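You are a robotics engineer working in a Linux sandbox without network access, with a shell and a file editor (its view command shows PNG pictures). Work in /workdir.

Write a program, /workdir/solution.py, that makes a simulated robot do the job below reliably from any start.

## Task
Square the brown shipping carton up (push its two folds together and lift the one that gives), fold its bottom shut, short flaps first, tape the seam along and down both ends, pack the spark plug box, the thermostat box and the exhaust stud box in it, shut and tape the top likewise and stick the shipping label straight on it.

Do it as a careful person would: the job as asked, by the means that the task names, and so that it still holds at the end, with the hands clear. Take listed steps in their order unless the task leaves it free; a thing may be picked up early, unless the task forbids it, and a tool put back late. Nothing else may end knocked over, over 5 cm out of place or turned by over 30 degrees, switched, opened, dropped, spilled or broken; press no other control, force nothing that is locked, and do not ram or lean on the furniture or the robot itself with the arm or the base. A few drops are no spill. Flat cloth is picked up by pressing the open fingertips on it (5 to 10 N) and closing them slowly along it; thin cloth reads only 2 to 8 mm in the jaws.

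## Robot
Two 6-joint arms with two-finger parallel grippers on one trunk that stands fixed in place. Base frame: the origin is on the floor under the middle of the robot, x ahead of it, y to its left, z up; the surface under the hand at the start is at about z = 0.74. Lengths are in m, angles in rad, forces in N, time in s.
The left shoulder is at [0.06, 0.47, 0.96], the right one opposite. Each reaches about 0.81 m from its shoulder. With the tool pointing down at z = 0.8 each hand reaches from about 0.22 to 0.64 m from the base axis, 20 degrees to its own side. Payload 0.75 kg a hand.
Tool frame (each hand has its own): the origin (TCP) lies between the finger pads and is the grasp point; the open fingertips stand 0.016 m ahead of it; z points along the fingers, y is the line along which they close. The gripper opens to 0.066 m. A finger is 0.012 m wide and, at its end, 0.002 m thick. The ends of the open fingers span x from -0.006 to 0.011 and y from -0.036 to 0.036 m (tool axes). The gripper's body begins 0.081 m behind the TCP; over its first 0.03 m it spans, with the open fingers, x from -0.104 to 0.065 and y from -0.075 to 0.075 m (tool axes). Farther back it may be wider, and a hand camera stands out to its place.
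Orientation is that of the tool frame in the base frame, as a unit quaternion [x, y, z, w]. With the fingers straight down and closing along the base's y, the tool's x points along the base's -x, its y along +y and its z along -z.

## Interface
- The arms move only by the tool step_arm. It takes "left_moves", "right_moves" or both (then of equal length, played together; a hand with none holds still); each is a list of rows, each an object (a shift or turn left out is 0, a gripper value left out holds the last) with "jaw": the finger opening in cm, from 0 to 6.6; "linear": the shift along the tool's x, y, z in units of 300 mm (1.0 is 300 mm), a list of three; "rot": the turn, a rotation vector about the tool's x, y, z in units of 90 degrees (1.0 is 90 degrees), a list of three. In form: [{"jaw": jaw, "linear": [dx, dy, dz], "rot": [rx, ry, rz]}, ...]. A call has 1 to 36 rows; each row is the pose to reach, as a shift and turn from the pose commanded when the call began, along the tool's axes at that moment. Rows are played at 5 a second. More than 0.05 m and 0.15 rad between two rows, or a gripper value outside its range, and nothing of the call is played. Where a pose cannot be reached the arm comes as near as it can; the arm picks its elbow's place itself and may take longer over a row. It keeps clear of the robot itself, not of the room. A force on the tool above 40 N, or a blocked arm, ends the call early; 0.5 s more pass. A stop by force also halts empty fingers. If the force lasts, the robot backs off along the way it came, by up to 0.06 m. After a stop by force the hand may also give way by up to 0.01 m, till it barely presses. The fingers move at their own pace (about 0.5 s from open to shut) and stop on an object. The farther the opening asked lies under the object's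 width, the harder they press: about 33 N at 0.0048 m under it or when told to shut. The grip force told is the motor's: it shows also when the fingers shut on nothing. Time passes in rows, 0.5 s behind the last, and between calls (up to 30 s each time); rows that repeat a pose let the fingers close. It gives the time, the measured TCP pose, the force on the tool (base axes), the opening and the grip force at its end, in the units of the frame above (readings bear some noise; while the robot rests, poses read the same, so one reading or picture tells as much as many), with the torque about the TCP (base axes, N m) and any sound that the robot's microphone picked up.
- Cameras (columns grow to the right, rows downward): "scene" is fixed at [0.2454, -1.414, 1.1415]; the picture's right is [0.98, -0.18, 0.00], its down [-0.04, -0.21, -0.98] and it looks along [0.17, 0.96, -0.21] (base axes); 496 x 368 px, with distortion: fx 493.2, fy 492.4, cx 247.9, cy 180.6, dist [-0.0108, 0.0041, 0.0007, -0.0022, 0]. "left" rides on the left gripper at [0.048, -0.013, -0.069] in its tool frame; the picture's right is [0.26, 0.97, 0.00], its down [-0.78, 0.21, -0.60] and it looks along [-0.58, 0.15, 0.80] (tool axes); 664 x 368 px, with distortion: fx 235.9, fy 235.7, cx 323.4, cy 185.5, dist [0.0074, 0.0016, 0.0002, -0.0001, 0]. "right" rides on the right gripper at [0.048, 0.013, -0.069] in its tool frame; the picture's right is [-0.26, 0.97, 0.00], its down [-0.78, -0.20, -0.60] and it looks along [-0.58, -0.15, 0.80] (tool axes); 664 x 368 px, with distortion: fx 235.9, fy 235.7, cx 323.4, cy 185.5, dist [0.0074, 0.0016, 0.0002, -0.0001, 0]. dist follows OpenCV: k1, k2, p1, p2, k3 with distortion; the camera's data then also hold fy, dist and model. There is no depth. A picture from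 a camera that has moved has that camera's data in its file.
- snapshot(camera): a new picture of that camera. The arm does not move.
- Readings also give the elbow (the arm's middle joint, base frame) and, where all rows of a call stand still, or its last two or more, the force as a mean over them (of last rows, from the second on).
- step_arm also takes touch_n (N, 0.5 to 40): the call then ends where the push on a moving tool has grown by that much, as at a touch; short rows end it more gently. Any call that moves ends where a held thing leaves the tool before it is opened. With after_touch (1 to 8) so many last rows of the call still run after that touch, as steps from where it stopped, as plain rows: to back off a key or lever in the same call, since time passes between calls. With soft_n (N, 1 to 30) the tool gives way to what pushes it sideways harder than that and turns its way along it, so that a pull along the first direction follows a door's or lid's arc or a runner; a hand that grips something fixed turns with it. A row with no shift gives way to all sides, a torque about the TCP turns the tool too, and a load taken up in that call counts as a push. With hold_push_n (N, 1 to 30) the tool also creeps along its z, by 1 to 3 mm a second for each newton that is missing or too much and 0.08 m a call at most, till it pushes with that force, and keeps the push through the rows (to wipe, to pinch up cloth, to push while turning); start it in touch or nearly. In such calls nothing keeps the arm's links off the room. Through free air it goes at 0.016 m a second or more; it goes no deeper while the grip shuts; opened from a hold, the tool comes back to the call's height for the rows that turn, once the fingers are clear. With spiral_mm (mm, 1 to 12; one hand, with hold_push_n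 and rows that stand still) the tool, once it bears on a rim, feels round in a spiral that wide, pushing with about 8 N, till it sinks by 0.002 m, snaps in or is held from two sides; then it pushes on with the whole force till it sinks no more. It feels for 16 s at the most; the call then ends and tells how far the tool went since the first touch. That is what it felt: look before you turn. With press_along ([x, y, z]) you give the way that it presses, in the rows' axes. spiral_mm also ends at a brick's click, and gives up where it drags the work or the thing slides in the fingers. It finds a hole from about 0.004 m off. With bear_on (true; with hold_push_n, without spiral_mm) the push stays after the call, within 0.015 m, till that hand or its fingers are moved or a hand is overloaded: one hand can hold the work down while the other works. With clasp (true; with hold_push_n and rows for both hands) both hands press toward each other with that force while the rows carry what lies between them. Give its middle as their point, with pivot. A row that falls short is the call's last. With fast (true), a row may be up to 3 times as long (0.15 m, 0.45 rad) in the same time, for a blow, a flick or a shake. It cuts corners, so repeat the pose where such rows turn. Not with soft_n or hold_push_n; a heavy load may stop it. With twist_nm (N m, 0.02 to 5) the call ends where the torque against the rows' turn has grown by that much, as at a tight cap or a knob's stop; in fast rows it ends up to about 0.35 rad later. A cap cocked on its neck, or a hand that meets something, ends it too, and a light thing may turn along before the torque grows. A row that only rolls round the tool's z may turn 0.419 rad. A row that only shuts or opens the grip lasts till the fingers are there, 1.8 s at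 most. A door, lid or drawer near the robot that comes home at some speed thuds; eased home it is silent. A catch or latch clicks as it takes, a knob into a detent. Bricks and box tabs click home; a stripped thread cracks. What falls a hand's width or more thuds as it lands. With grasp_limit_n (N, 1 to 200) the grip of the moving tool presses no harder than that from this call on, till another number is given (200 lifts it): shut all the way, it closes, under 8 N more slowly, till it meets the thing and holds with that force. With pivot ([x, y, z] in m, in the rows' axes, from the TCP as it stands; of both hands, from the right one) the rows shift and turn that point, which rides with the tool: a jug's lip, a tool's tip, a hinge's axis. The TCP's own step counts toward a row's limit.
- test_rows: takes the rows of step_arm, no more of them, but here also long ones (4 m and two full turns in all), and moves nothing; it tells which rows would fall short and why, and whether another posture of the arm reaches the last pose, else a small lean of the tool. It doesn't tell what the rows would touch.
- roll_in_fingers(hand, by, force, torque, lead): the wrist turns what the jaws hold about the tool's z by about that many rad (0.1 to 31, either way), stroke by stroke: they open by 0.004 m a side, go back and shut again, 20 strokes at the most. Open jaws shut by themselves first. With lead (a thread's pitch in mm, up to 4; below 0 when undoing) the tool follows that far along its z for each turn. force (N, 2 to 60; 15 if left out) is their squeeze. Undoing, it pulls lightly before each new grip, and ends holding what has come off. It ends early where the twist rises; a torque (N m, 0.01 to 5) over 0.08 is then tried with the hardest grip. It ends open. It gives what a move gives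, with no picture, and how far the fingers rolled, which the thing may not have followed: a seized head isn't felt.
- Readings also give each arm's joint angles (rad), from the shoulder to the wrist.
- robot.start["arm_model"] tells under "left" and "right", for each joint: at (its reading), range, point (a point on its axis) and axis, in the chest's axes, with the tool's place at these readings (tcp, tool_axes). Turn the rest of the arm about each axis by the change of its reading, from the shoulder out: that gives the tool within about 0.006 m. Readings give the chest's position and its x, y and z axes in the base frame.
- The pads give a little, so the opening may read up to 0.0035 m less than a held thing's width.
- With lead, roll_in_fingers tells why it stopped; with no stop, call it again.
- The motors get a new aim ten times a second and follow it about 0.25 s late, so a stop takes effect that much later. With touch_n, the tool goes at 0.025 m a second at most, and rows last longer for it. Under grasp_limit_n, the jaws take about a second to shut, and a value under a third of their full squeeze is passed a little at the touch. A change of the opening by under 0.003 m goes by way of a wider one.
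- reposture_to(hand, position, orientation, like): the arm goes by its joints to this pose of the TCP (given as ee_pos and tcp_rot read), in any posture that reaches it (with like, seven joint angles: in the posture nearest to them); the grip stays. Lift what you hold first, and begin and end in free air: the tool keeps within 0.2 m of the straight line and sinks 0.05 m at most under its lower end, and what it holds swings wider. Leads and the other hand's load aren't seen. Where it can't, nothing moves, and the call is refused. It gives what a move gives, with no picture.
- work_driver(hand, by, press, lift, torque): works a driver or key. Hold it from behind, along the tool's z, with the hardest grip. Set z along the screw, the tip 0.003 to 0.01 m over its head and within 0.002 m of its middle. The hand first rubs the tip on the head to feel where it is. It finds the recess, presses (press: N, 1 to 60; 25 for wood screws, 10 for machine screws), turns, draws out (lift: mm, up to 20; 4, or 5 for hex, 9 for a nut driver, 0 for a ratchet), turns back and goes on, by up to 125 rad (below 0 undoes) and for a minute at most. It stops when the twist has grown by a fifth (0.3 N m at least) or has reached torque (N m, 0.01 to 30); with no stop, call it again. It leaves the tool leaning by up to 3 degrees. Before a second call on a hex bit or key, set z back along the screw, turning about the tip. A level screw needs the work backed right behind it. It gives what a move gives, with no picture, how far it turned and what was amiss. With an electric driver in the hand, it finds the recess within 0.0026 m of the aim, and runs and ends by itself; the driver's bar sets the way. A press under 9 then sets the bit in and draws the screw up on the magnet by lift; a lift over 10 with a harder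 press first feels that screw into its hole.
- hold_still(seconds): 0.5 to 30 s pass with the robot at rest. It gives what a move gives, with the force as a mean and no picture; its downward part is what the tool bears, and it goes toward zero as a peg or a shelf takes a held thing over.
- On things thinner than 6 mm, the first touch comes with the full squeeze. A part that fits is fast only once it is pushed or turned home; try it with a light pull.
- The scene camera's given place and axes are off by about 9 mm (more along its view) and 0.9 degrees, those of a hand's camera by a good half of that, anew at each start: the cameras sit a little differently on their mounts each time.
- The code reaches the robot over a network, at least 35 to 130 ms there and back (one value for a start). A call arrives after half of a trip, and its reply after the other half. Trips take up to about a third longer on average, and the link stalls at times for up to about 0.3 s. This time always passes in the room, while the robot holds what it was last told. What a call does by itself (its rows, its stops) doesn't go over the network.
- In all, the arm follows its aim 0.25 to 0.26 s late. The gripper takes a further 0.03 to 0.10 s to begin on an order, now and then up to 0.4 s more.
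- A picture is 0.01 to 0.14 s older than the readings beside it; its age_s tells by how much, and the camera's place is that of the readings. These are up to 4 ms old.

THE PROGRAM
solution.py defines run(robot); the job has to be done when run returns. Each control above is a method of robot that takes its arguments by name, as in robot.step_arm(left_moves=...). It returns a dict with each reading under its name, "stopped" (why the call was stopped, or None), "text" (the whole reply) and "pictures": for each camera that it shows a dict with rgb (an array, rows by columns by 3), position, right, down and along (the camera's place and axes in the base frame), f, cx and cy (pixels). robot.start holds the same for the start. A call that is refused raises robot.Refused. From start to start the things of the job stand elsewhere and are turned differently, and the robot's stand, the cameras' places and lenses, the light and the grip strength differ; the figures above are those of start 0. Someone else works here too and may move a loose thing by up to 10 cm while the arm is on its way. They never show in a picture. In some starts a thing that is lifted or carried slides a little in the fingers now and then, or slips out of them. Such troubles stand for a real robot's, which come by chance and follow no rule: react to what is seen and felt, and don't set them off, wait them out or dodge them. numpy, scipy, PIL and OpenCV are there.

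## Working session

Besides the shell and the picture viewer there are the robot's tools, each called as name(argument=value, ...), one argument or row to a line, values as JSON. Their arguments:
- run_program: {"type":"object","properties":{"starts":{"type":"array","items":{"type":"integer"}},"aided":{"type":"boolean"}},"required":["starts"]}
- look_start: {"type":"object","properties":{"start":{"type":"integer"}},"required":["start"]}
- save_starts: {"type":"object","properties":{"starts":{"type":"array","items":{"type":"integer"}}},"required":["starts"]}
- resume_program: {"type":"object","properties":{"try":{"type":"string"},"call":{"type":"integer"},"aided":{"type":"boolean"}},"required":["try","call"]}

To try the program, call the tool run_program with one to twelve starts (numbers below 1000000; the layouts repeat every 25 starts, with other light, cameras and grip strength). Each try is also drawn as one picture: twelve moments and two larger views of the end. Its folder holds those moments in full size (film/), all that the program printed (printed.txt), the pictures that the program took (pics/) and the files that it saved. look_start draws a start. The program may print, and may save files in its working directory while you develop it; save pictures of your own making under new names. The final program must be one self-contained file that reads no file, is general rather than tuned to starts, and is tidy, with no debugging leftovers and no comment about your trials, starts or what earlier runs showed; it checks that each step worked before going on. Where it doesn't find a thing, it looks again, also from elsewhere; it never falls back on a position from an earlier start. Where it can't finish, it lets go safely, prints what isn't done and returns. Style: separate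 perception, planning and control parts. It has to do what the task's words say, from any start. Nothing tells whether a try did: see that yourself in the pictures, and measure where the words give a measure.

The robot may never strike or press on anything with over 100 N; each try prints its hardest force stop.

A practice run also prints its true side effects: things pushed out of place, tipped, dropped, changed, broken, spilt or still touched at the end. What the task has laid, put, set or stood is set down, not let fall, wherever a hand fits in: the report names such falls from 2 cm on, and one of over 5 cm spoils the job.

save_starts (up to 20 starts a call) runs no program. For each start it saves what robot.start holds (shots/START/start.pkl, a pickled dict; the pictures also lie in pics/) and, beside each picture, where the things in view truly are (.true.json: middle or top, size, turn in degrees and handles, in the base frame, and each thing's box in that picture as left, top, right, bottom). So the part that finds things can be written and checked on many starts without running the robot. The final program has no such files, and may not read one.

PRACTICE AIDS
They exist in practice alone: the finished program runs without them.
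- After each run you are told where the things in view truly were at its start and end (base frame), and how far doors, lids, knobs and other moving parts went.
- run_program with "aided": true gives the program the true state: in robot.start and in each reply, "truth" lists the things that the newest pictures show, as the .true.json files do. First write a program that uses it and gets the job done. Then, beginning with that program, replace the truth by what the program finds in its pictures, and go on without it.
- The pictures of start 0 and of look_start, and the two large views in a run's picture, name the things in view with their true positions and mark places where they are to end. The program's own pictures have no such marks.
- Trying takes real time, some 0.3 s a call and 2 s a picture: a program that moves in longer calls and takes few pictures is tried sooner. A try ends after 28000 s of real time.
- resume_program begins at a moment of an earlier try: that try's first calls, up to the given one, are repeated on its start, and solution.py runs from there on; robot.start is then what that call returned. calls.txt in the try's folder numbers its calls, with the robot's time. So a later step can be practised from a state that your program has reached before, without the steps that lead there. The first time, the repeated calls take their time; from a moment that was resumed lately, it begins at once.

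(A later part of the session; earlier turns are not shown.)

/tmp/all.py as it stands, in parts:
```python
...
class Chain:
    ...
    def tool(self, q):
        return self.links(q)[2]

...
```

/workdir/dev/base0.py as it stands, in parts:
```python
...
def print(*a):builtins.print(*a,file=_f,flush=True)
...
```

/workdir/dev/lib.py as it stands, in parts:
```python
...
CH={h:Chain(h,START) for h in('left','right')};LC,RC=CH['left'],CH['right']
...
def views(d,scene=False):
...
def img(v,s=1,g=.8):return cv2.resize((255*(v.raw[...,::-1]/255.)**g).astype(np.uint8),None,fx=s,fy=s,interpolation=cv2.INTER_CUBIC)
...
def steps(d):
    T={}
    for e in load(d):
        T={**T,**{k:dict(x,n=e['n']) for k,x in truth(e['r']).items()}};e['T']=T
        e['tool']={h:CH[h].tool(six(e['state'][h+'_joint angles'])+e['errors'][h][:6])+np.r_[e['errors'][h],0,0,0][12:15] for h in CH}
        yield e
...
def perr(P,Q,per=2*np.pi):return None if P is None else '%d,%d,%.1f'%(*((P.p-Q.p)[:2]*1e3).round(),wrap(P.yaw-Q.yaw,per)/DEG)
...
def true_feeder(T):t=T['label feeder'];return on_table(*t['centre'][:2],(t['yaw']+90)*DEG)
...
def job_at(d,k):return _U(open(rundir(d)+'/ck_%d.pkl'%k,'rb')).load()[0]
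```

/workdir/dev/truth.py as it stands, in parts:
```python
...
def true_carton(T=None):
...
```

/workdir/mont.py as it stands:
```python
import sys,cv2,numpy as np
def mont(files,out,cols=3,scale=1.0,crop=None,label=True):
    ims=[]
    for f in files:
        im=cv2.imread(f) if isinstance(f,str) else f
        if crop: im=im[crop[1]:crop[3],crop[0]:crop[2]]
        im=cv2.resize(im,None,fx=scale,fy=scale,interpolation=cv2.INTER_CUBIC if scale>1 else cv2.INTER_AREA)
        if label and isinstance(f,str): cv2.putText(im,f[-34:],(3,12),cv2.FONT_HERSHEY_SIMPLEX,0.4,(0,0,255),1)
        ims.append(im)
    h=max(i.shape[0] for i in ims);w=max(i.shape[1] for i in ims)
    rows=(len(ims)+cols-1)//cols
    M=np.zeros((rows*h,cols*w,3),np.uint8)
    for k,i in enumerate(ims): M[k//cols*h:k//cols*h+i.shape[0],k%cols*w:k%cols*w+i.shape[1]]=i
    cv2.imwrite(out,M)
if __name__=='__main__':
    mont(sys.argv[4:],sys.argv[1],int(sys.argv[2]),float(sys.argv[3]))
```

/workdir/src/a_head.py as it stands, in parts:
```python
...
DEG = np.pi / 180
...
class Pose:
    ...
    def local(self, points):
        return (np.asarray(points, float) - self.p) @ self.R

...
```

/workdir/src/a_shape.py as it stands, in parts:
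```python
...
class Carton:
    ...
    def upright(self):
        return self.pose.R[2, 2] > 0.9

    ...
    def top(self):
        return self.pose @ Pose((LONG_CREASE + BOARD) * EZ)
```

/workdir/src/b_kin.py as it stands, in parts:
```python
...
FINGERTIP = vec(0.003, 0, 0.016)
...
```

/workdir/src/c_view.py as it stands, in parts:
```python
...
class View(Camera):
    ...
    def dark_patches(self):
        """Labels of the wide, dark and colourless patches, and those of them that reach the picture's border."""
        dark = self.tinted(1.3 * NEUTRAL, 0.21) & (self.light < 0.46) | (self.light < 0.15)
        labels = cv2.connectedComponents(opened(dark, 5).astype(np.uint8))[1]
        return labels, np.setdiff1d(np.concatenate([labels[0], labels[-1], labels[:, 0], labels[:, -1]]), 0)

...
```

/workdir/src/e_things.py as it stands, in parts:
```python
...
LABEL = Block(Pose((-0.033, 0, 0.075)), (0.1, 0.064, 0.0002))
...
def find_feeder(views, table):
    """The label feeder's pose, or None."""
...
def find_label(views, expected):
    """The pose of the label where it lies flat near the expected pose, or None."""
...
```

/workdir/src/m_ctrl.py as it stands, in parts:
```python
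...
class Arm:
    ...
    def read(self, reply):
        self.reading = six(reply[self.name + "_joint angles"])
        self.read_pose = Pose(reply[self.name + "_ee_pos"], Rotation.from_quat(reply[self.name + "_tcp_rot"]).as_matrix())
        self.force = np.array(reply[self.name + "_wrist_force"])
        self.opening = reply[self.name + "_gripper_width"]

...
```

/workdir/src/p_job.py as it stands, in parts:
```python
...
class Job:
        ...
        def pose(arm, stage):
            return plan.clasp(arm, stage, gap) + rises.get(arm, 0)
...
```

View /workdir/v/a.png

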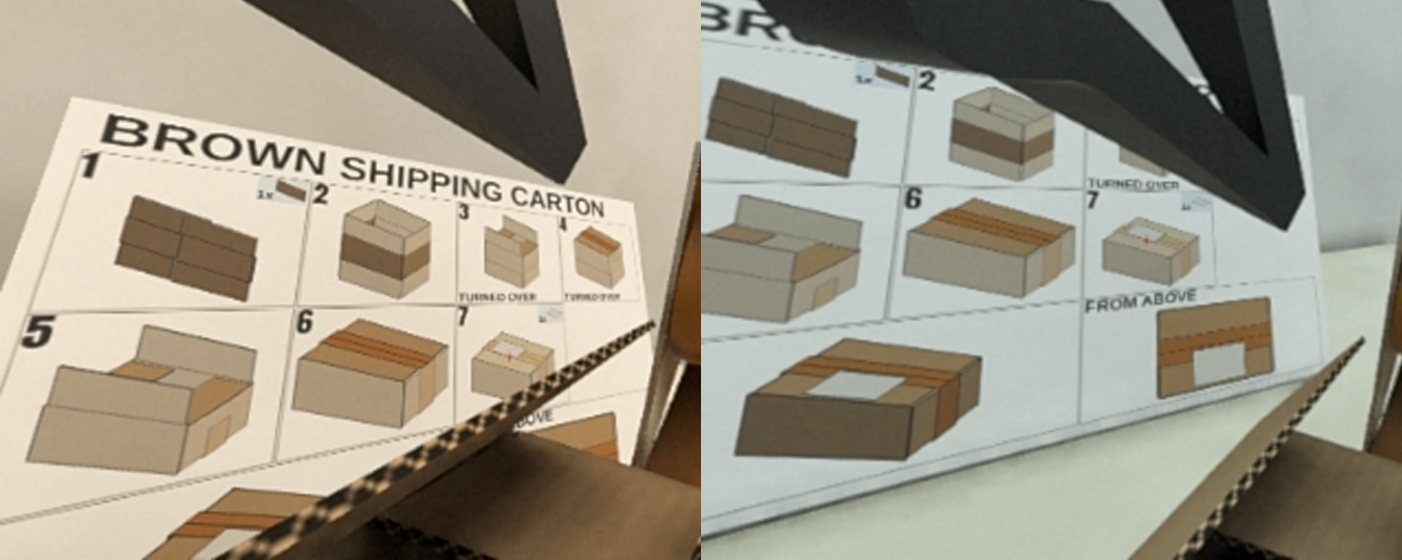

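```bash
cd /workdir; export OMP_NUM_THREADS=1; grep -E "TAPE|roll 100,-|roll 85" runs/047_start19/out.txt | cut -c1-150; cat > /tmp/g3.py <<'E'
exec(open('/workdir/dev/lib.py').read())
for d,rs in(('047_start2',[(195,206),(403,414)]),('047_start19',[(229,242)]),('042_start14',[(430,443),(457,471)])):
    for e in steps(d):
        if any(a<=e['n']<=b for a,b in rs):
            K=upright(true_carton(e['T']));a=CH['left'].tool(e['aim']['left']).p+np.r_[e['errors']['left'],0,0,0][12:15]
            print(d[-2:],e['n'],e['r'].get('heard',''),'| tilt %.1f'%(np.arccos(K.pose.R[2,2])/DEG),(K.pose.p*1e3).round(),'Llag',((a-e['tool']['left'].p)@K.pose.R*1e3).round(),'Fl',(np.array(e['state']['left_wrist_force'])@K.pose.R).round(),'Fr',(np.array(e['state']['right_wrist_force'])@K.pose.R).round())
E
python3 /tmp/g3.py; head -30 runs/041_start14/out.txt | cut -c1-150
```

```text
[234 391s] roll 100,-50,13 K -13,0,-1 true 123,-2,-53 read 112,0,-51 lean 15,-1 F 6,2,-11 fl 89,90
[235 394s] roll 100,-3,13 K -14,0,-1 true 123,-6,-4 read 110,-1,-2 lean 15,-2 F 4,4,-13 fl 89,89
[239 399s] roll 85,-5,15 K -14,1,-1 true 100,-1,8 read 88,8,10 lean 16,-1 F -1,3,16 fl 90,90
[276 484s] TAPE 1.0 [0.0, 0.0]
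t2 195  | tilt 0.2 [ 379. -173.  866.] Llag [ -3.  -0. -14.] Fl [-15.  -1.   6.] Fr [-0.  6. -6.]
t2 196  | tilt 0.2 [ 379. -173.  866.] Llag [ -4.  -1. -14.] Fl [-13.  -0.   6.] Fr [  5. -10.  -5.]
t2 197  | tilt 0.2 [ 379. -173.  866.] Llag [ -4.  -1. -15.] Fl [-13.  -1.   5.] Fr [-2. 17. -3.]
t2 198  | tilt 0.2 [ 379. -173.  866.] Llag [ -4.  -1. -15.] Fl [-13.  -1.   7.] Fr [  1.   5. -11.]
t2 199  | tilt 0.2 [ 372. -158.  866.] Llag [ -4.  -1. -15.] Fl [-8. -1.  7.] Fr [  5.   2. -14.]
t2 200  | tilt 0.2 [ 372. -158.  866.] Llag [ -4.  -1. -15.] Fl [-7. -1.  7.] Fr [  2.   1. -15.]
t2 201  | tilt 0.2 [ 372. -158.  866.] Llag [ -5.  -1. -15.] Fl [-5.  1.  7.] Fr [  1.   3. -15.]
t2 202  | tilt 0.2 [ 372. -158.  866.] Llag [ -5.  -1. -15.] Fl [-6. -0.  8.] Fr [  3.  -3. -13.]
t2 203  | tilt 0.2 [ 372. -158.  866.] Llag [ -5.  -1. -15.] Fl [-5.  0.  8.] Fr [ 3. -1. -2.]
t2 204 rip | tilt 0.2 [ 372. -158.  866.] Llag [ -5.  -1. -14.] Fl [-4. -1.  8.] Fr [-1.  5. 17.]
t2 205 rip, rip | tilt 0.2 [ 372. -158.  866.] Llag [ -5.  -1. -14.] Fl [-4.  0.  8.] Fr [10. -8.  4.]
t2 206  | tilt 0.2 [ 372. -158.  866.] Llag [ 0. -1.  0.] Fl [18.  1. -3.] Fr [ 9. -8.  5.]
t2 403  | tilt 0.2 [ 380. -171.  792.] Llag [ -6.  -2. -16.] Fl [ 6.  1. 12.] Fr [-2.  6. -6.]
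t2 404  | tilt 0.2 [ 380. -171.  792.] Llag [ -5.  -1. -15.] Fl [15. -0.  2.] Fr [-1.  6. -8.]
t2 405  | tilt 0.2 [ 380. -171.  792.] Llag [ -5.  -1. -14.] Fl [12.  0.  3.] Fr [  4. -13.  -3.]
t2 406  | tilt 0.2 [ 380. -171.  792.] Llag [ -5.  -1. -16.] Fl [13.  1.  2.] Fr [ 0.  5. -9.]
t2 407  | tilt 0.2 [ 376. -162.  792.] Llag [ -5.  -1. -15.] Fl [10. -0.  3.] Fr [  5.   1. -13.]
t2 408 rip | tilt 0.2 [ 376. -162.  792.] Llag [ -4.  -1. -15.] Fl [ 8. -1.  3.] Fr [  6.   1. -15.]
t2 409  | tilt 0.2 [ 376. -162.  792.] Llag [ -4.  -1. -14.] Fl [ 5. -1.  3.] Fr [  1.   4. -11.]
t2 410  | tilt 0.2 [ 376. -162.  792.] Llag [ -3.  -1. -14.] Fl [ 5. -1.  3.] Fr [  2.   2. -14.]
t2 411  | tilt 0.2 [ 376. -162.  792.] Llag [ -3.  -1. -14.] Fl [ 6. -0.  2.] Fr [  6. -12.  -4.]
t2 412 rip | tilt 0.2 [ 376. -162.  792.] Llag [ -3.  -1. -14.] Fl [ 5. -1.  2.] Fr [-0.  1. 16.]
t2 413 rip, rip | tilt 0.2 [ 376. -162.  792.] Llag [ -3.  -1. -15.] Fl [ 3. -1.  4.] Fr [10. -9.  9.]
t2 414  | tilt 0.2 [ 376. -162.  792.] Llag [-1. -2.  3.] Fl [18.  1. -6.] Fr [ 9. -8. 10.]
19 229  | tilt 0.1 [ 360. -170.  866.] Llag [ -8.   0. -19.] Fl [ 7.  0. 13.] Fr [-0.  5. -7.]
19 230  | tilt 0.2 [ 360. -170.  866.] Llag [ -8.   1. -19.] Fl [15. -1.  4.] Fr [ 1.  6. -7.]
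19 231  | tilt 0.2 [ 360. -170.  866.] Llag [ -8.   2. -21.] Fl [16. -1.  8.] Fr [-0.  6. -7.]
19 232  | tilt 0.2 [ 360. -170.  866.] Llag [ -7.   2. -20.] Fl [14. -2.  7.] Fr [ 2. -1.  2.]
19 233  | tilt 0.2 [ 360. -170.  866.] Llag [ -7.   2. -19.] Fl [12. -2.  7.] Fr [  4. -12.  -7.]
19 234  | tilt 0.2 [ 355. -160.  866.] Llag [ -7.   2. -20.] Fl [ 5. -1.  6.] Fr [  6.   2. -11.]
19 235  | tilt 0.1 [ 355. -159.  866.] Llag [ -7.   1. -20.] Fl [ 4. -2.  6.] Fr [  4.   4. -13.]
19 236  | tilt 0.1 [ 355. -159.  866.] Llag [ -7.   1. -20.] Fl [ 5. -1.  6.] Fr [  1.   1. -12.]
19 237  | tilt 0.1 [ 355. -159.  866.] Llag [ -7.   1. -20.] Fl [ 4. -2.  6.] Fr [  4. -11. -11.]
19 238  | tilt 0.1 [ 355. -159.  866.] Llag [ -7.   1. -20.] Fl [ 4. -2.  5.] Fr [3. 1. 2.]
19 239 rip | tilt 0.1 [ 356. -159.  866.] Llag [ -6.   1. -19.] Fl [ 3. -1.  5.] Fr [-1.  3. 16.]
19 240 rip, rip | tilt 0.1 [ 356. -159.  866.] Llag [ -6.   1. -19.] Fl [1. 0. 5.] Fr [ 8. -6.  4.]
19 241  | tilt 0.1 [ 356. -159.  866.] Llag [-2. -0. -2.] Fl [18. -0. -4.] Fr [ 8. -8.  5.]
19 242  | tilt 0.1 [ 356. -159.  866.] Llag [-0.  4.  1.] Fl [3. 0. 4.] Fr [ 5. -5.  7.]
14 430  | tilt 0.4 [ 361. -171.  792.] Llag [ -3.   2. -12.] Fl [ 5. -2. 12.] Fr [-2.  6. -7.]
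14 431  | tilt 0.4 [ 361. -171.  792.] Llag [ -3.   1. -14.] Fl [ 7. -2. 12.] Fr [-2.  6. -7.]
14 432  | tilt 0.4 [ 361. -171.  792.] Llag [ -4.  -0. -15.] Fl [ 7. -1. 13.] Fr [-1.  7. -7.]
14 433  | tilt 0.4 [ 361. -171.  792.] Llag [ -4.  -0. -15.] Fl [ 5. -1. 13.] Fr [  2. -13.  -3.]
14 434  | tilt 0.4 [ 361. -171.  792.] Llag [ -4.  -0. -15.] Fl [ 4. -2. 14.] Fr [-0. 17. -7.]
14 435  | tilt 0.4 [ 361. -171.  792.] Llag [ -3.   1. -15.] Fl [ 4. -1. 13.] Fr [-2.  2. -7.]
14 436  | tilt 0.4 [ 360. -168.  792.] Llag [ -4.   1. -15.] Fl [ 4. -1. 13.] Fr [  7.   3. -11.]
14 437 rip, rip, rip | tilt 0.4 [ 360. -168.  792.] Llag [ -4.   1. -15.] Fl [ 3. -0. 13.] Fr [  6.   2. -10.]
14 438  | tilt 0.4 [ 360. -168.  792.] Llag [ -4.   1. -15.] Fl [ 2. -1. 13.] Fr [  2.   3. -14.]
14 439  | tilt 0.4 [ 360. -168.  792.] Llag [ -3.   1. -14.] Fl [ 1. -1. 13.] Fr [  1.   3. -14.]
14 440  | tilt 0.4 [ 360. -168.  792.] Llag [ -3.   1. -14.] Fl [ 2. -0. 12.] Fr [2. 1. 3.]
14 441  | tilt 0.4 [ 360. -168.  792.] Llag [ -3.   1. -14.] Fl [ 2. -0. 13.] Fr [-1.  1. 15.]
14 442 rip, rip | tilt 0.4 [ 360. -168.  792.] Llag [ -3.   2. -14.] Fl [ 1. -1. 12.] Fr [  9. -10.   7.]
14 443  | tilt 0.4 [ 360. -168.  792.] Llag [ -3.   2. -14.] Fl [ 1. -1. 12.] Fr [  9. -10.   7.]
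14 457 rip | tilt 0.4 [ 360. -168.  792.] Llag [ -5.  -1. -14.] Fl [ 5.  2. 10.] Fr [ 19. -10.   2.]
14 458  | tilt 0.4 [ 360. -168.  792.] Llag [ -5.  -1. -15.] Fl [ 3.  1. 10.] Fr [ 23. -11.  -3.]
14 459 rip | tilt 0.3 [ 360. -168.  792.] Llag [ -5.  -1. -15.] Fl [ 3.  1. 10.] Fr [-8.  3.  1.]
14 460 rip | tilt 0.3 [ 360. -168.  792.] Llag [ -5.  -1. -14.] Fl [ 3.  1. 10.] Fr [-10.   1.   1.]
14 461 rip | tilt 0.4 [ 360. -168.  792.] Llag [ -5.   0. -14.] Fl [ 3.  0. 10.] Fr [11. -9.  0.]
14 462 snap, rip | tilt 0.4 [ 360. -168.  792.] Llag [ -5.   0. -14.] Fl [ 2.  0. 10.] Fr [-9.  1.  2.]
14 463  | tilt 0.4 [ 360. -168.  792.] Llag [ -5.   0. -14.] Fl [ 2. -0. 10.] Fr [-9.  1.  2.]
14 464 rip | tilt 0.4 [ 360. -168.  792.] Llag [ -5.   0. -14.] Fl [ 1.  1. 10.] Fr [-7.  1.  1.]
14 465  | tilt 0.4 [ 360. -168.  792.] Llag [ -5.   0. -14.] Fl [ 1.  1. 10.] Fr [-7.  1.  1.]
14 466  | tilt 0.4 [ 360. -168.  792.] Llag [ -5.   0. -14.] Fl [ 3.  0. 11.] Fr [-6.  0.  1.]
14 467  | tilt 0.4 [ 360. -169.  792.] Llag [ -5.   0. -14.] Fl [ 2.  1. 11.] Fr [-22.  10. -11.]
14 468 snap | tilt 0.3 [ 360. -169.  792.] Llag [ -5.   0. -14.] Fl [ 1. -0.  9.] Fr [-23.  13. -10.]
14 469  | tilt 0.3 [ 360. -169.  792.] Llag [ -5.   0. -14.] Fl [ 1. -0. 11.] Fr [-20.   9.  -8.]
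14 470  | tilt 0.3 [ 360. -169.  792.] Llag [ -5.   0. -14.] Fl [ 1. -0. 10.] Fr [ 20. -10.  -2.]
14 471  | tilt 0.3 [ 360. -169.  792.] Llag [ -5.   0. -14.] Fl [ 1.  0. 10.] Fr [-10.   5.  -8.]
[480 753s] over r tip [0.38 -0.506 0.789] err [-3 0.6 -1.6] F [1.6 1.2 2.1] w 0.0218
[481 760s] down r tip [0.387 -0.508 0.749] err [3.6 -1.4 1.6] F [-9.6 1.8 9.5] w 0.0218
[487 768s] {'name': 'red tape gun', 'centre': [0.414, -0.481, 0.769], 'size': [0.307, 0.125, 0.058], 'yaw': 10.0, 'tilt': 0, 'foot_top_z': [0.74, 0.79
[490 772s] cpu 0.7
[491 773s] CHECKPOINT ends
[491 773s] {'name': 'shipping label', 'centre': [0.55, 0.197, 0.815], 'size': [0.064, 0.1, 0.0], 'yaw': -88.0, 'tilt': 0, 'foot_top_z': [0.814, 0.816]
[502 783s] 0.0
[504 783s] {'name': 'shipping label', 'centre': [0.551, 0.196, 0.819], 'size': [0.064, 0.1, 0.0], 'yaw': -88.0, 'tilt': 0, 'foot_top_z': [0.815, 0.823
[507 784s] 0.0 [12.2 -8.5 -10.6] {'name': 'shipping label', 'centre': [0.542, 0.195, 0.819], 'size': [0.064, 0.1, 0.0], 'yaw': -88.0, 'tilt': 1, 'foot
[510 787s] 0.0 [9 -8.4 -10.8] {'name': 'shipping label', 'centre': [0.511, 0.194, 0.821], 'size': [0.064, 0.1, 0.0], 'yaw': -88.0, 'tilt': 7, 'foot_to
[513 790s] 0.0 [6.3 -8.4 -11 ] {'name': 'shipping label', 'centre': [0.462, 0.193, 0.818], 'size': [0.064, 0.1, 0.0], 'yaw': -88.0, 'tilt': 25, 'foot_
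[516 793s] 0.0 [6.5 -10 -11 ] {'name': 'shipping label', 'centre': [0.433, 0.191, 0.849], 'size': [0.064, 0.1, 0.0], 'yaw': -88.0, 'tilt': 25, 'foot_t
[517 793s] cpu 0.3
[518 794s] CHECKPOINT label1
```

```bash
cd /workdir; export OMP_NUM_THREADS=1; sed -n '/def relocate/,/^$/p' src/d_calib.py; sed -n '/def ease/,$p' src/b_kin.py; cat dev/dry_patch.py; cat > /tmp/l1.py <<'E'
exec(open('/workdir/dev/lib.py').read())
V={v.n:v for v in views('047_start2')};J=job_at('047_start2',13);W=J.world
v=V[451];F=true_feeder(v.T);print(perr(find_feeder([v],W.table),F),perr(find_label([v],F@LABEL.pose),F@LABEL.pose))
ims=[]
for n in(451,457,471,481):
    v=V[n];m=img(v)//2;m[v.dark_patches[0]>0]=(200,0,0);m[v.robot_mask]=(0,100,0);m[v.white_mask]=(120,120,120);m[v.white_mask&(v.light>.8)]=255;ims.append(m)
cv2.imwrite('/workdir/v/a.png',np.vstack([np.hstack(ims[:2]),np.hstack(ims[2:])]))
for e in steps('047_start2'):
    if e['n']>457:
        t=e['T']['shipping label'];K=upright(true_carton(e['T']));print(e['n'],t['n'],(K.pose.p*1e3).round(),round(K.pose.yaw/DEG),(K.top.local(t['centre'])*1e3).round(),t['yaw'],t['tilt'],t['foot_top_z'],*[(K.top.local(e['tool'][h](FINGERTIP))*1e3).round() for h in CH],(np.array(e['state']['right_wrist_force'])@K.pose.R).round())
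E
python3 /tmp/l1.py
```

```text
    def relocate(self, views):
        """Take up views of the flat carton, which may have moved; gives whether it was found."""
        for place in (self.places[-1], find_flat_carton(views)):
            if place is not None:
                self.places.append(place)
                count = sum([self.add(view) for view in views])
                if count and self.solve()[-count:].max() > 0.6:
                    return True
                del self.places[-1], self.outlines[len(self.outlines) - count:]
        return False

    def ease(self, poses, bend):
        """How far the arm stays from a stretched elbow, a straight wrist and its limits on a way through poses."""
        way = [self.solve(pose, bend) for pose in poses]
        if len(poses) > 1 and all(q is not None for q in way):
            way += [self.solve(a.toward(b, 0.5), bend) for a, b in zip(poses, poses[1:])]
            way[::2], way[1::2] = way[:len(poses)], way[len(poses):]
        if any(q is None for q in way) or np.abs(np.diff(way, axis=0)).max(initial=0) > 1.3:
            return -np.inf
        way = np.array(way)
        return min(way[:, 2].min() - 55 * DEG, np.abs(way[:, 4]).min() - 8 * DEG,
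                   (way - self.low).min(), (self.high - way).min())

    def best_bend(self, poses, present=1):
        """The ease of a way through poses, and the wrist's bend that gives it."""
        kept, other = self.ease(poses, present), self.ease(poses, -present)
        return (kept, present) if kept > min(other, 8 * DEG) - 3 * DEG else (other, -present)

    def mount(self, errors=None):
        e = self.errors if errors is None else errors
        nominal = CAMERA_MOUNT[self.name]
        return Pose(nominal.p + e[6:9], rot(e[9:12]) @ nominal.R)

    def camera(self, reading, errors=None):
        e = self.errors if errors is None else errors
        return self.tool(reading + e[:6]) @ self.mount(e) + (e - self.errors)[12:]

None 0,2,-1.4
458 458 [ 376. -162.  792.] -63 [-105.  336.  -34.] -66.0 0 [0.814, 0.816] [-107.  298.  -35.] [ 215. -163.  201.] [-1. -7. -3.]
459 459 [ 376. -162.  792.] -63 [-105.  336.  -34.] -66.0 0 [0.814, 0.816] [-108.  300.  -36.] [ 215. -163.  201.] [ 0. -7. -4.]
460 460 [ 376. -162.  792.] -63 [-105.  336.  -34.] -66.0 0 [0.814, 0.816] [-113.  304.  -38.] [ 216. -163.  199.] [ -3. -11. -10.]
461 461 [ 376. -162.  792.] -63 [-105.  336.  -34.] -66.0 0 [0.814, 0.816] [-109.  301.  -32.] [ 216. -163.  200.] [ -2. -11.  -9.]
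462 462 [ 376. -162.  792.] -63 [-104.  337.  -28.] -67.0 7 [0.815, 0.827] [-108.  302.  -27.] [ 215. -163.  200.] [-2. -9. -7.]
463 463 [ 376. -162.  792.] -63 [-116.  230.    5.] -67.0 24 [0.831, 0.874] [-117.  198.   20.] [ 216. -163.  200.] [-2. -6. -5.]
464 464 [ 376. -162.  792.] -63 [-116.  230.    5.] -67.0 24 [0.831, 0.874] [-117.  198.   20.] [ 216. -163.  200.] [-2. -6. -5.]
465 465 [ 376. -162.  792.] -63 [-180.   66.  155.] 39.0 101 [0.943, 1.059] [-193.   83.  185.] [160. -87. 136.] [ -3. -13.  -4.]
466 466 [ 376. -162.  792.] -63 [  8. -31.  64.] -154.0 31 [0.881, 0.939] [-24. -33.  82.] [111. -36.  82.] [ -2. -14.   0.]
467 467 [ 376. -162.  792.] -63 [ 11. -34.  67.] -153.0 30 [0.885, 0.941] [-22. -35.  84.] [112. -35.  85.] [ 2. 16. -1.]
468 468 [ 376. -162.  792.] -63 [ 12. -35.  69.] -153.0 30 [0.887, 0.943] [-21. -37.  86.] [112. -36.  87.] [ 3. 17. -1.]
469 469 [ 376. -162.  792.] -63 [ 12. -35.  69.] -153.0 30 [0.887, 0.943] [-21. -37.  86.] [110. -39.  84.] [2. 5. 6.]
470 470 [ 376. -162.  792.] -63 [ 12. -35.  69.] -153.0 30 [0.887, 0.943] [-21. -37.  86.] [110. -39.  84.] [2. 5. 6.]
471 471 [ 376. -162.  792.] -63 [ 12. -35.  69.] -153.0 30 [0.887, 0.943] [-21. -37.  86.] [110. -39.  84.] [2. 5. 6.]
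472 472 [ 376. -162.  792.] -63 [  7. -35.  25.] -153.0 27 [0.846, 0.896] [-27. -37.  41.] [110. -40.  83.] [2. 2. 5.]
473 473 [ 376. -162.  792.] -63 [  6. -35.  25.] -153.0 29 [0.845, 0.896] [-27. -37.  41.] [ 35. -38.  19.] [1. 4. 6.]
474 474 [ 376. -162.  792.] -63 [  4. -36.  24.] -153.0 51 [0.844, 0.897] [-27. -38.  40.] [ 33. -35.   8.] [ 1.  0. 13.]
475 475 [ 376. -162.  792.] -63 [ -3. -35.  25.] -152.0 79 [0.844, 0.897] [-27. -37.  41.] [ 17. -34.   7.] [ 6. -8. 12.]
476 476 [ 376. -162.  792.] -63 [ -2. -36.  23.] -149.0 55 [0.844, 0.893] [-30. -39.  40.] [  9. -36.   3.] [-0. -6.  5.]
477 477 [ 376. -162.  792.] -63 [-15. -35.  -1.] -151.0 2 [0.845, 0.846] [-126.  -40.   43.] [  9. -36.   3.] [-1. -4.  7.]
478 478 [ 361. -128.  792.] -69 [-16. -35.  -1.] -157.0 0 [0.845, 0.845] [-86. -51.  43.] [  2. -36.   3.] [  9. -13.   7.]
479 479 [ 361. -128.  792.] -69 [-16. -35.  -1.] -157.0 0 [0.845, 0.845] [-86. -51.  44.] [151. -24.  87.] [-2. -6. -7.]
480 480 [ 361. -128.  792.] -69 [-16. -35.  -1.] -157.0 0 [0.845, 0.845] [-86. -50.  44.] [ 49. -70. 119.] [-6. 10. -0.]
481 481 [ 361. -128.  792.] -69 [-16. -35.  -1.] -157.0 0 [0.845, 0.845] [-86. -50.  44.] [ 49. -70. 119.] [-6. 10. -0.]
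482 482 [ 360. -128.  792.] -69 [-16. -35.  -1.] -157.0 0 [0.845, 0.845] [-533.  172.  198.] [ 267. -141.  197.] [ 1. 14.  5.]
```

View /workdir/v/a.png

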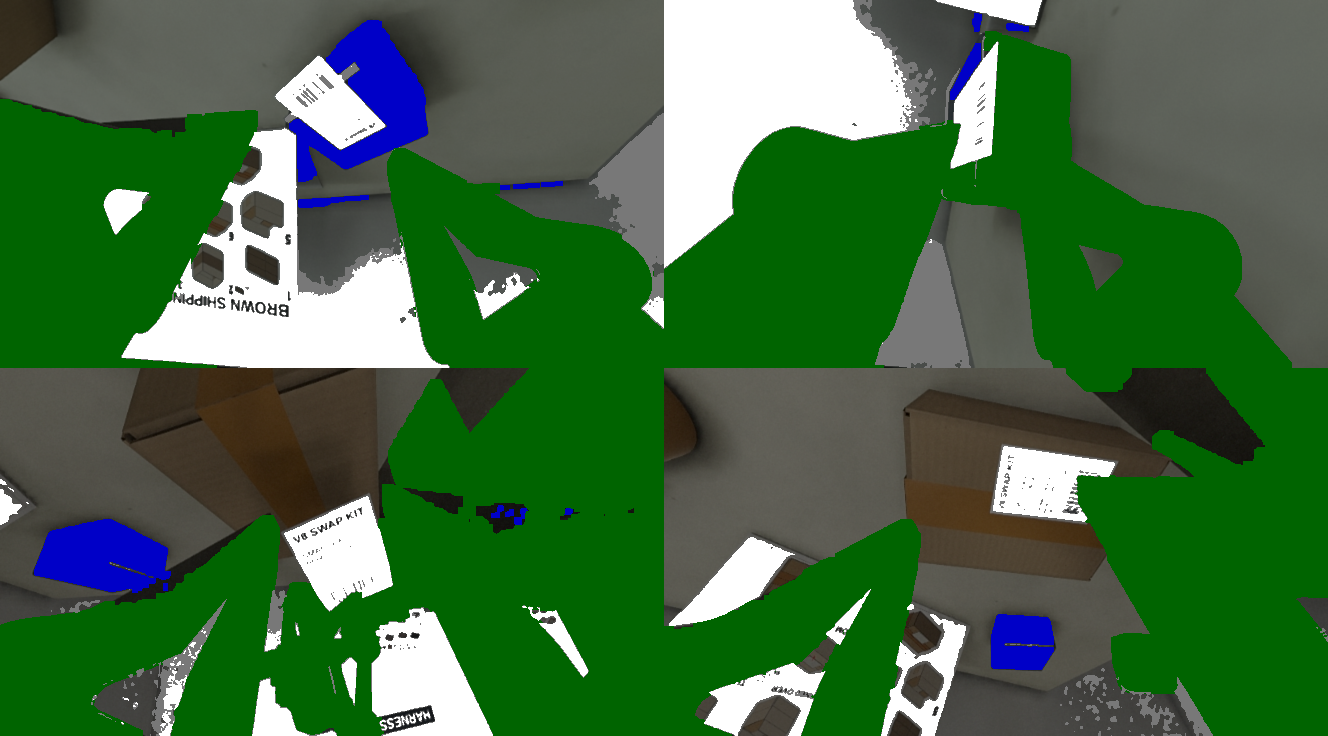

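```bash
cd /workdir; wc -l src/*; cat mk.sh; cat dev/harness.py; cat dev/truth.py | head -80
```

```text
   146 src/a_head.py
   114 src/a_shape.py
    86 src/b_kin.py
   218 src/c_view.py
   151 src/d_calib.py
   286 src/e_things.py
    27 src/f_world.py
    54 src/h_plan.py
   117 src/i_route.py
    66 src/j_grasp.py
   309 src/k_moves.py
   205 src/l_layout.py
   288 src/m_ctrl.py
   147 src/n_look.py
   378 src/p_job.py
  2592 total
#!/bin/bash
# usage: mk.sh LAST [rundir:checkpoint ...]
cd /workdir; cat src/*.py dev/harness.py dev/truth.py dev/exp.py > solution.py
echo "LAST=$1;RESUME=[]" >> solution.py; shift
for a in "$@"; do d=${a%:*}; k=${a#*:}; l=$(grep "CHECKPOINT $k " runs/$d/out.txt); echo "$d $l"; echo "RESUME.append(('$d',$k,${l##* }))" >> solution.py; done
python3 -m py_compile solution.py; date +%T

# ---- development harness ----
import pickle, os, builtins, traceback, sys, time, types
np.set_printoptions(precision=4, suppress=True, linewidth=220)
_out = open('out.txt', 'a')
class Spy:
    def __init__(s, robot):
        s._r = robot; s.start = robot.start; s.Refused = robot.Refused; s.n = 0; s.log = []; s.last = robot.start; s.T = {}; s.t = robot.start.get('time_s', 0)
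        s.upd(robot.start)
    def upd(s, r):
        for x in r.get('truth', []): s.T[x['name'].replace('brown shipping ', '').replace('carton ', '')] = dict(x, n=s.n)
    def __getattr__(s, name):
        def call(**k):
            r = getattr(s._r, name)(**k); s.n += 1; s.upd(r)
            if 'time_s' in r: s.last = r; s.t = r['time_s']
            for key, v in r.items():
                if (key not in s.start or key == 'heard') and key not in ('taken', 'stops so far', 'truth') and 'allow a turn' not in key and 'mean' not in key: note('!!', key, str(v)[:110]) if str(v).replace('rip','').strip(', ') else 0
            e = dict(n=s.n, kind=name, r=r, state={k: v for k, v in s.last.items() if k not in ('truth', 'pictures', 'text')}, args=k)
            if JOB: e['aim'] = {a.name: a.joints for a in JOB.arms}; e['errors'] = {a.name: a.chain.errors.copy() for a in JOB.arms}; e['white'] = {a.name: a.chain.white for a in JOB.arms}
            s.log.append(e)
            return r
        return call
JOB = SPY = None
import re
def note(*a): builtins.print('[%d %.0fs]' % (SPY.n, SPY.t), re.sub(r'(?<=\S) +', ' ', re.sub(r'array|np.float64|\.(?=[ \],])|(?<=\[) +', '', ' '.join(map(str, a)))), file=_out, flush=True)
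def where(): return '<'.join('%s:%d'%(f.name,f.lineno) for f in traceback.extract_tb(sys.exc_info()[2])[:0:-1])
def scene(): JOB.pilot.play(); SPY.snapshot(camera='scene')
def _mm(v): return ','.join('%d'%round(x*1e3) for x in v)
def _dg(v): return ','.join('%d'%round(x/DEG) for x in np.ravel(v))
def _fresh(k): return k in SPY.T and SPY.T[k]['n']==SPY.n
def _perr(P,Q,per=2*np.pi): return 'None' if P is None else _mm((P.p-Q.p)[:2])+',%.1f'%(wrap(P.yaw-Q.yaw,per)/DEG)
def _pl(P): return '(%s %s)'%(_mm(P.p),_dg(P.yaw))
def _tgun(): g=SPY.T['red tape gun'];return on_table(*g['centre'][:2],g['yaw']*DEG,.029)@Pose((.1425,-.053,0))
def _hgun(P):
    g=SPY.T['red tape gun'];c,h=np.array(g['centre']),np.array(g['handles'][0]);a=P.R@unit((.0934,.017,0));b=unit(c-h)
    RR=rot(np.cross(a,b))@P.R;return Pose((c+h)/2-RR@vec(-.1425-.0467,.053-.0085,0),RR)
def _TK():
    K=upright(true_carton());K.old='' if any(v['n']==SPY.n and 'now' in v for v in SPY.T.values()) else 'OLD';return K
def _ks(K): return '%s%s t%s sk%s fl %s'%(K.old,_pl(K.pose),_dg(np.arccos(np.clip(K.pose.R[2,2],-1,1))),_dg(K.skew),_dg(K.flaps[0]))
def probe(kind,*a):
    try: _probe(kind,*a)
    except Exception as e: note(kind,'probe?',repr(e)[:60])
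def _probe(kind,*a):
    J=JOB;W=J.world;T=SPY.T
    if kind=='survey':
        t=T['label feeder'];K=_TK()
        note('survey flat',_pl(K.pose),_perr(W.carton.pose,K.pose),'gun',_perr(W.gun,_tgun()),'feeder',_perr(W.feeder,on_table(*t['centre'][:2],(t['yaw']+90)*DEG)),*[_perr(W.goods[n].pose,true_box(n).pose,np.pi) for n in GOODS],'st',*map(_pl,(J.squaring_station,J.folding_station,J.taping_station)))
    elif kind=='flat': K=_TK();note('flat',_ks(K),'err',_perr(W.carton.pose,K.pose))
    elif kind=='carton': K=_TK();C=W.carton;note('carton',_ks(K),'err',_perr(C.pose,K.pose),'sk',_dg(C.skew-K.skew),'fl',_dg(C.flaps[0]-K.flaps[0]))
    elif kind in GOODS:
        b=a[0] if a else W.goods[kind];t=true_box(kind);note(kind[:5],'' if _fresh(kind) else 'OLD',_pl(t.pose),'tilt',T[kind]['tilt'],'err',_perr(b and b.pose,t.pose,np.pi),*(['in',_mm(_TK().pose.local(t.pose.p))] if a[1:] else []))
    elif kind=='gun': note('gun err',_perr(W.gun,_tgun()))
    elif kind=='held gun': G=_hgun(a[1]);note('held gun','' if _fresh('red tape gun') else 'OLD','true',_mm(a[1].local(G.p)),'seen',a[0] and _mm(a[1].local(a[0].p)))
    elif kind=='roller':
        p=a[0];K=_TK();P=J.right.pose@p.grip.inverse();G=_hgun(P);S=K.top
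        note('roll',_mm(np.array(a[1])/1e3),K.old,'K',_mm(p.top.local(S.p)),'' if _fresh('red tape gun') else 'OLD','true',_mm(S.local(G.p)),'read',_mm(p.top.local(P.p)),'lean',_dg(np.arcsin((G.R[:,0]@S.R)[:2])),'F',_mm(J.right.force@S.R/1e3),'fl',_dg(K.flaps[0,::2]))
    elif kind=='label':
        t=T['shipping label'];P=Pose(t['centre'],rot_z((t['yaw']+90)*DEG));note('label',_pl(P),'tilt',t['tilt'],'err',_perr(a[0],P,np.pi),*(['on carton',_mm(_TK().top.local(P.p)),_dg(wrap(P.yaw-_TK().pose.yaw,np.pi))] if a[1:] else []))
    elif kind=='state': note(*a,_ks(_TK()),*['%s lag %s F %s'%(x.name[0],_mm(x.lag),_mm(x.force/1e3)) for x in J.arms])
    else: note(kind,*a)
class _P(pickle.Pickler):
    def persistent_id(s, o):
        if o is SPY: return 'spy'
        if isinstance(o, (type, types.FunctionType)) and globals().get(o.__name__) is o and o.__module__ == Pose.__module__: return 'g:' + o.__name__
class _U(pickle.Unpickler):
    def persistent_load(s, i): return SPY if i == 'spy' else globals()[i[2:]]
def checkpoint(name):
    JOB.pilot.play()
    if SPY.log and SPY.log[-1]['kind'] == 'snapshot': SPY.hold_still(seconds=0.5)
    with open('ck_%s.pkl' % name, 'wb') as f: _P(f).dump((JOB, SPY.n, SPY.T))
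    note('CHECKPOINT', name, SPY.t)
def run(robot):
    global JOB, SPY
    SPY = Spy(robot); first = 0
    if robot.start.get('time_s', 1) > 0:
        d, first = min(((abs(t - robot.start['time_s']), d, k) for d, k, t in RESUME))[1:]
        JOB, SPY.n, SPY.T = _U(open('/workdir/runs/%s/ck_%s.pkl' % (d, first), 'rb')).load(); first += 1
    else: JOB = Job(SPY)
    try:
        for k, (what, step) in list(enumerate(JOB.steps()))[first:LAST + 1]:
            t = time.process_time(); JOB.insist(step)
            note('DONE', what, 'cpu', round(time.process_time() - t), time.strftime('%T')); checkpoint(k)
        builtins.print('ok', LAST)
    except Exception:
        note('Traceback', where(), repr(sys.exc_info()[1])); builtins.print(k, repr(sys.exc_info()[1])[:90])
        for c in ('scene', 'left', 'right'): SPY.snapshot(camera=c)
    finally:
        pickle.dump(SPY.log, open('log.pkl', 'wb'))
WN=['front','right','back','left']
def true_carton(T=None):
    T=T or SPY.T
    n=max(v.get('n',0) for k,v in T.items() if 'now' in v)
    w=max((T[k] for k in('right wall','left wall','back wall') if k in T),key=lambda v:v.get('n',0))
    sk=(180-w['now'] if 'back' in w['name'] else w['now'])*DEG
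    fl=[[T.get(f'{s} {e} flap',{'now':0})['now']*DEG for s in WN] for e in('bottom','top')]
    K=Carton(Pose(),sk,fl);names=['carton','right wall','back wall','left wall']+[f'{s} {e} flap' for e in('bottom','top') for s in WN]
    A,B=[],[]
    for i,(nm,b) in enumerate(zip(names,K.panels())):
        if nm in T and T[nm].get('n',0)==n:
            A.append(b.pose.p);B.append(T[nm]['centre'])
            if i>3:A.append(K.flap(i%4,i//4-1).p);B.append(T[nm]['pivot'])
            elif i:A.append(K.wall(i)((-(WIDTH if i%2 else LENGTH)/2,0,0)));B.append(T[nm]['pivot'])
    A,B=np.array(A),np.array(B);U,_,V=np.linalg.svd((B-B.mean(0)).T@(A-A.mean(0)));R=U@np.diag([1,1,np.linalg.det(U@V)])@V
    K.pose=Pose(B.mean(0)-R@A.mean(0),R);K.err=np.abs(K.pose(A)-B).max();return K
def upright(K):
    if K.pose.R[2,2]<-.7:K=Carton(K.pose@Pose(R=rot_x(np.pi)),np.pi-K.skew,K.flaps[::-1][:,[2,1,0,3]])
    return K
def true_box(name,T=None):
    t=(T or SPY.T)[name];return Block(Pose(t['centre'],rot_z(t['yaw']*DEG)),t['size'])
```

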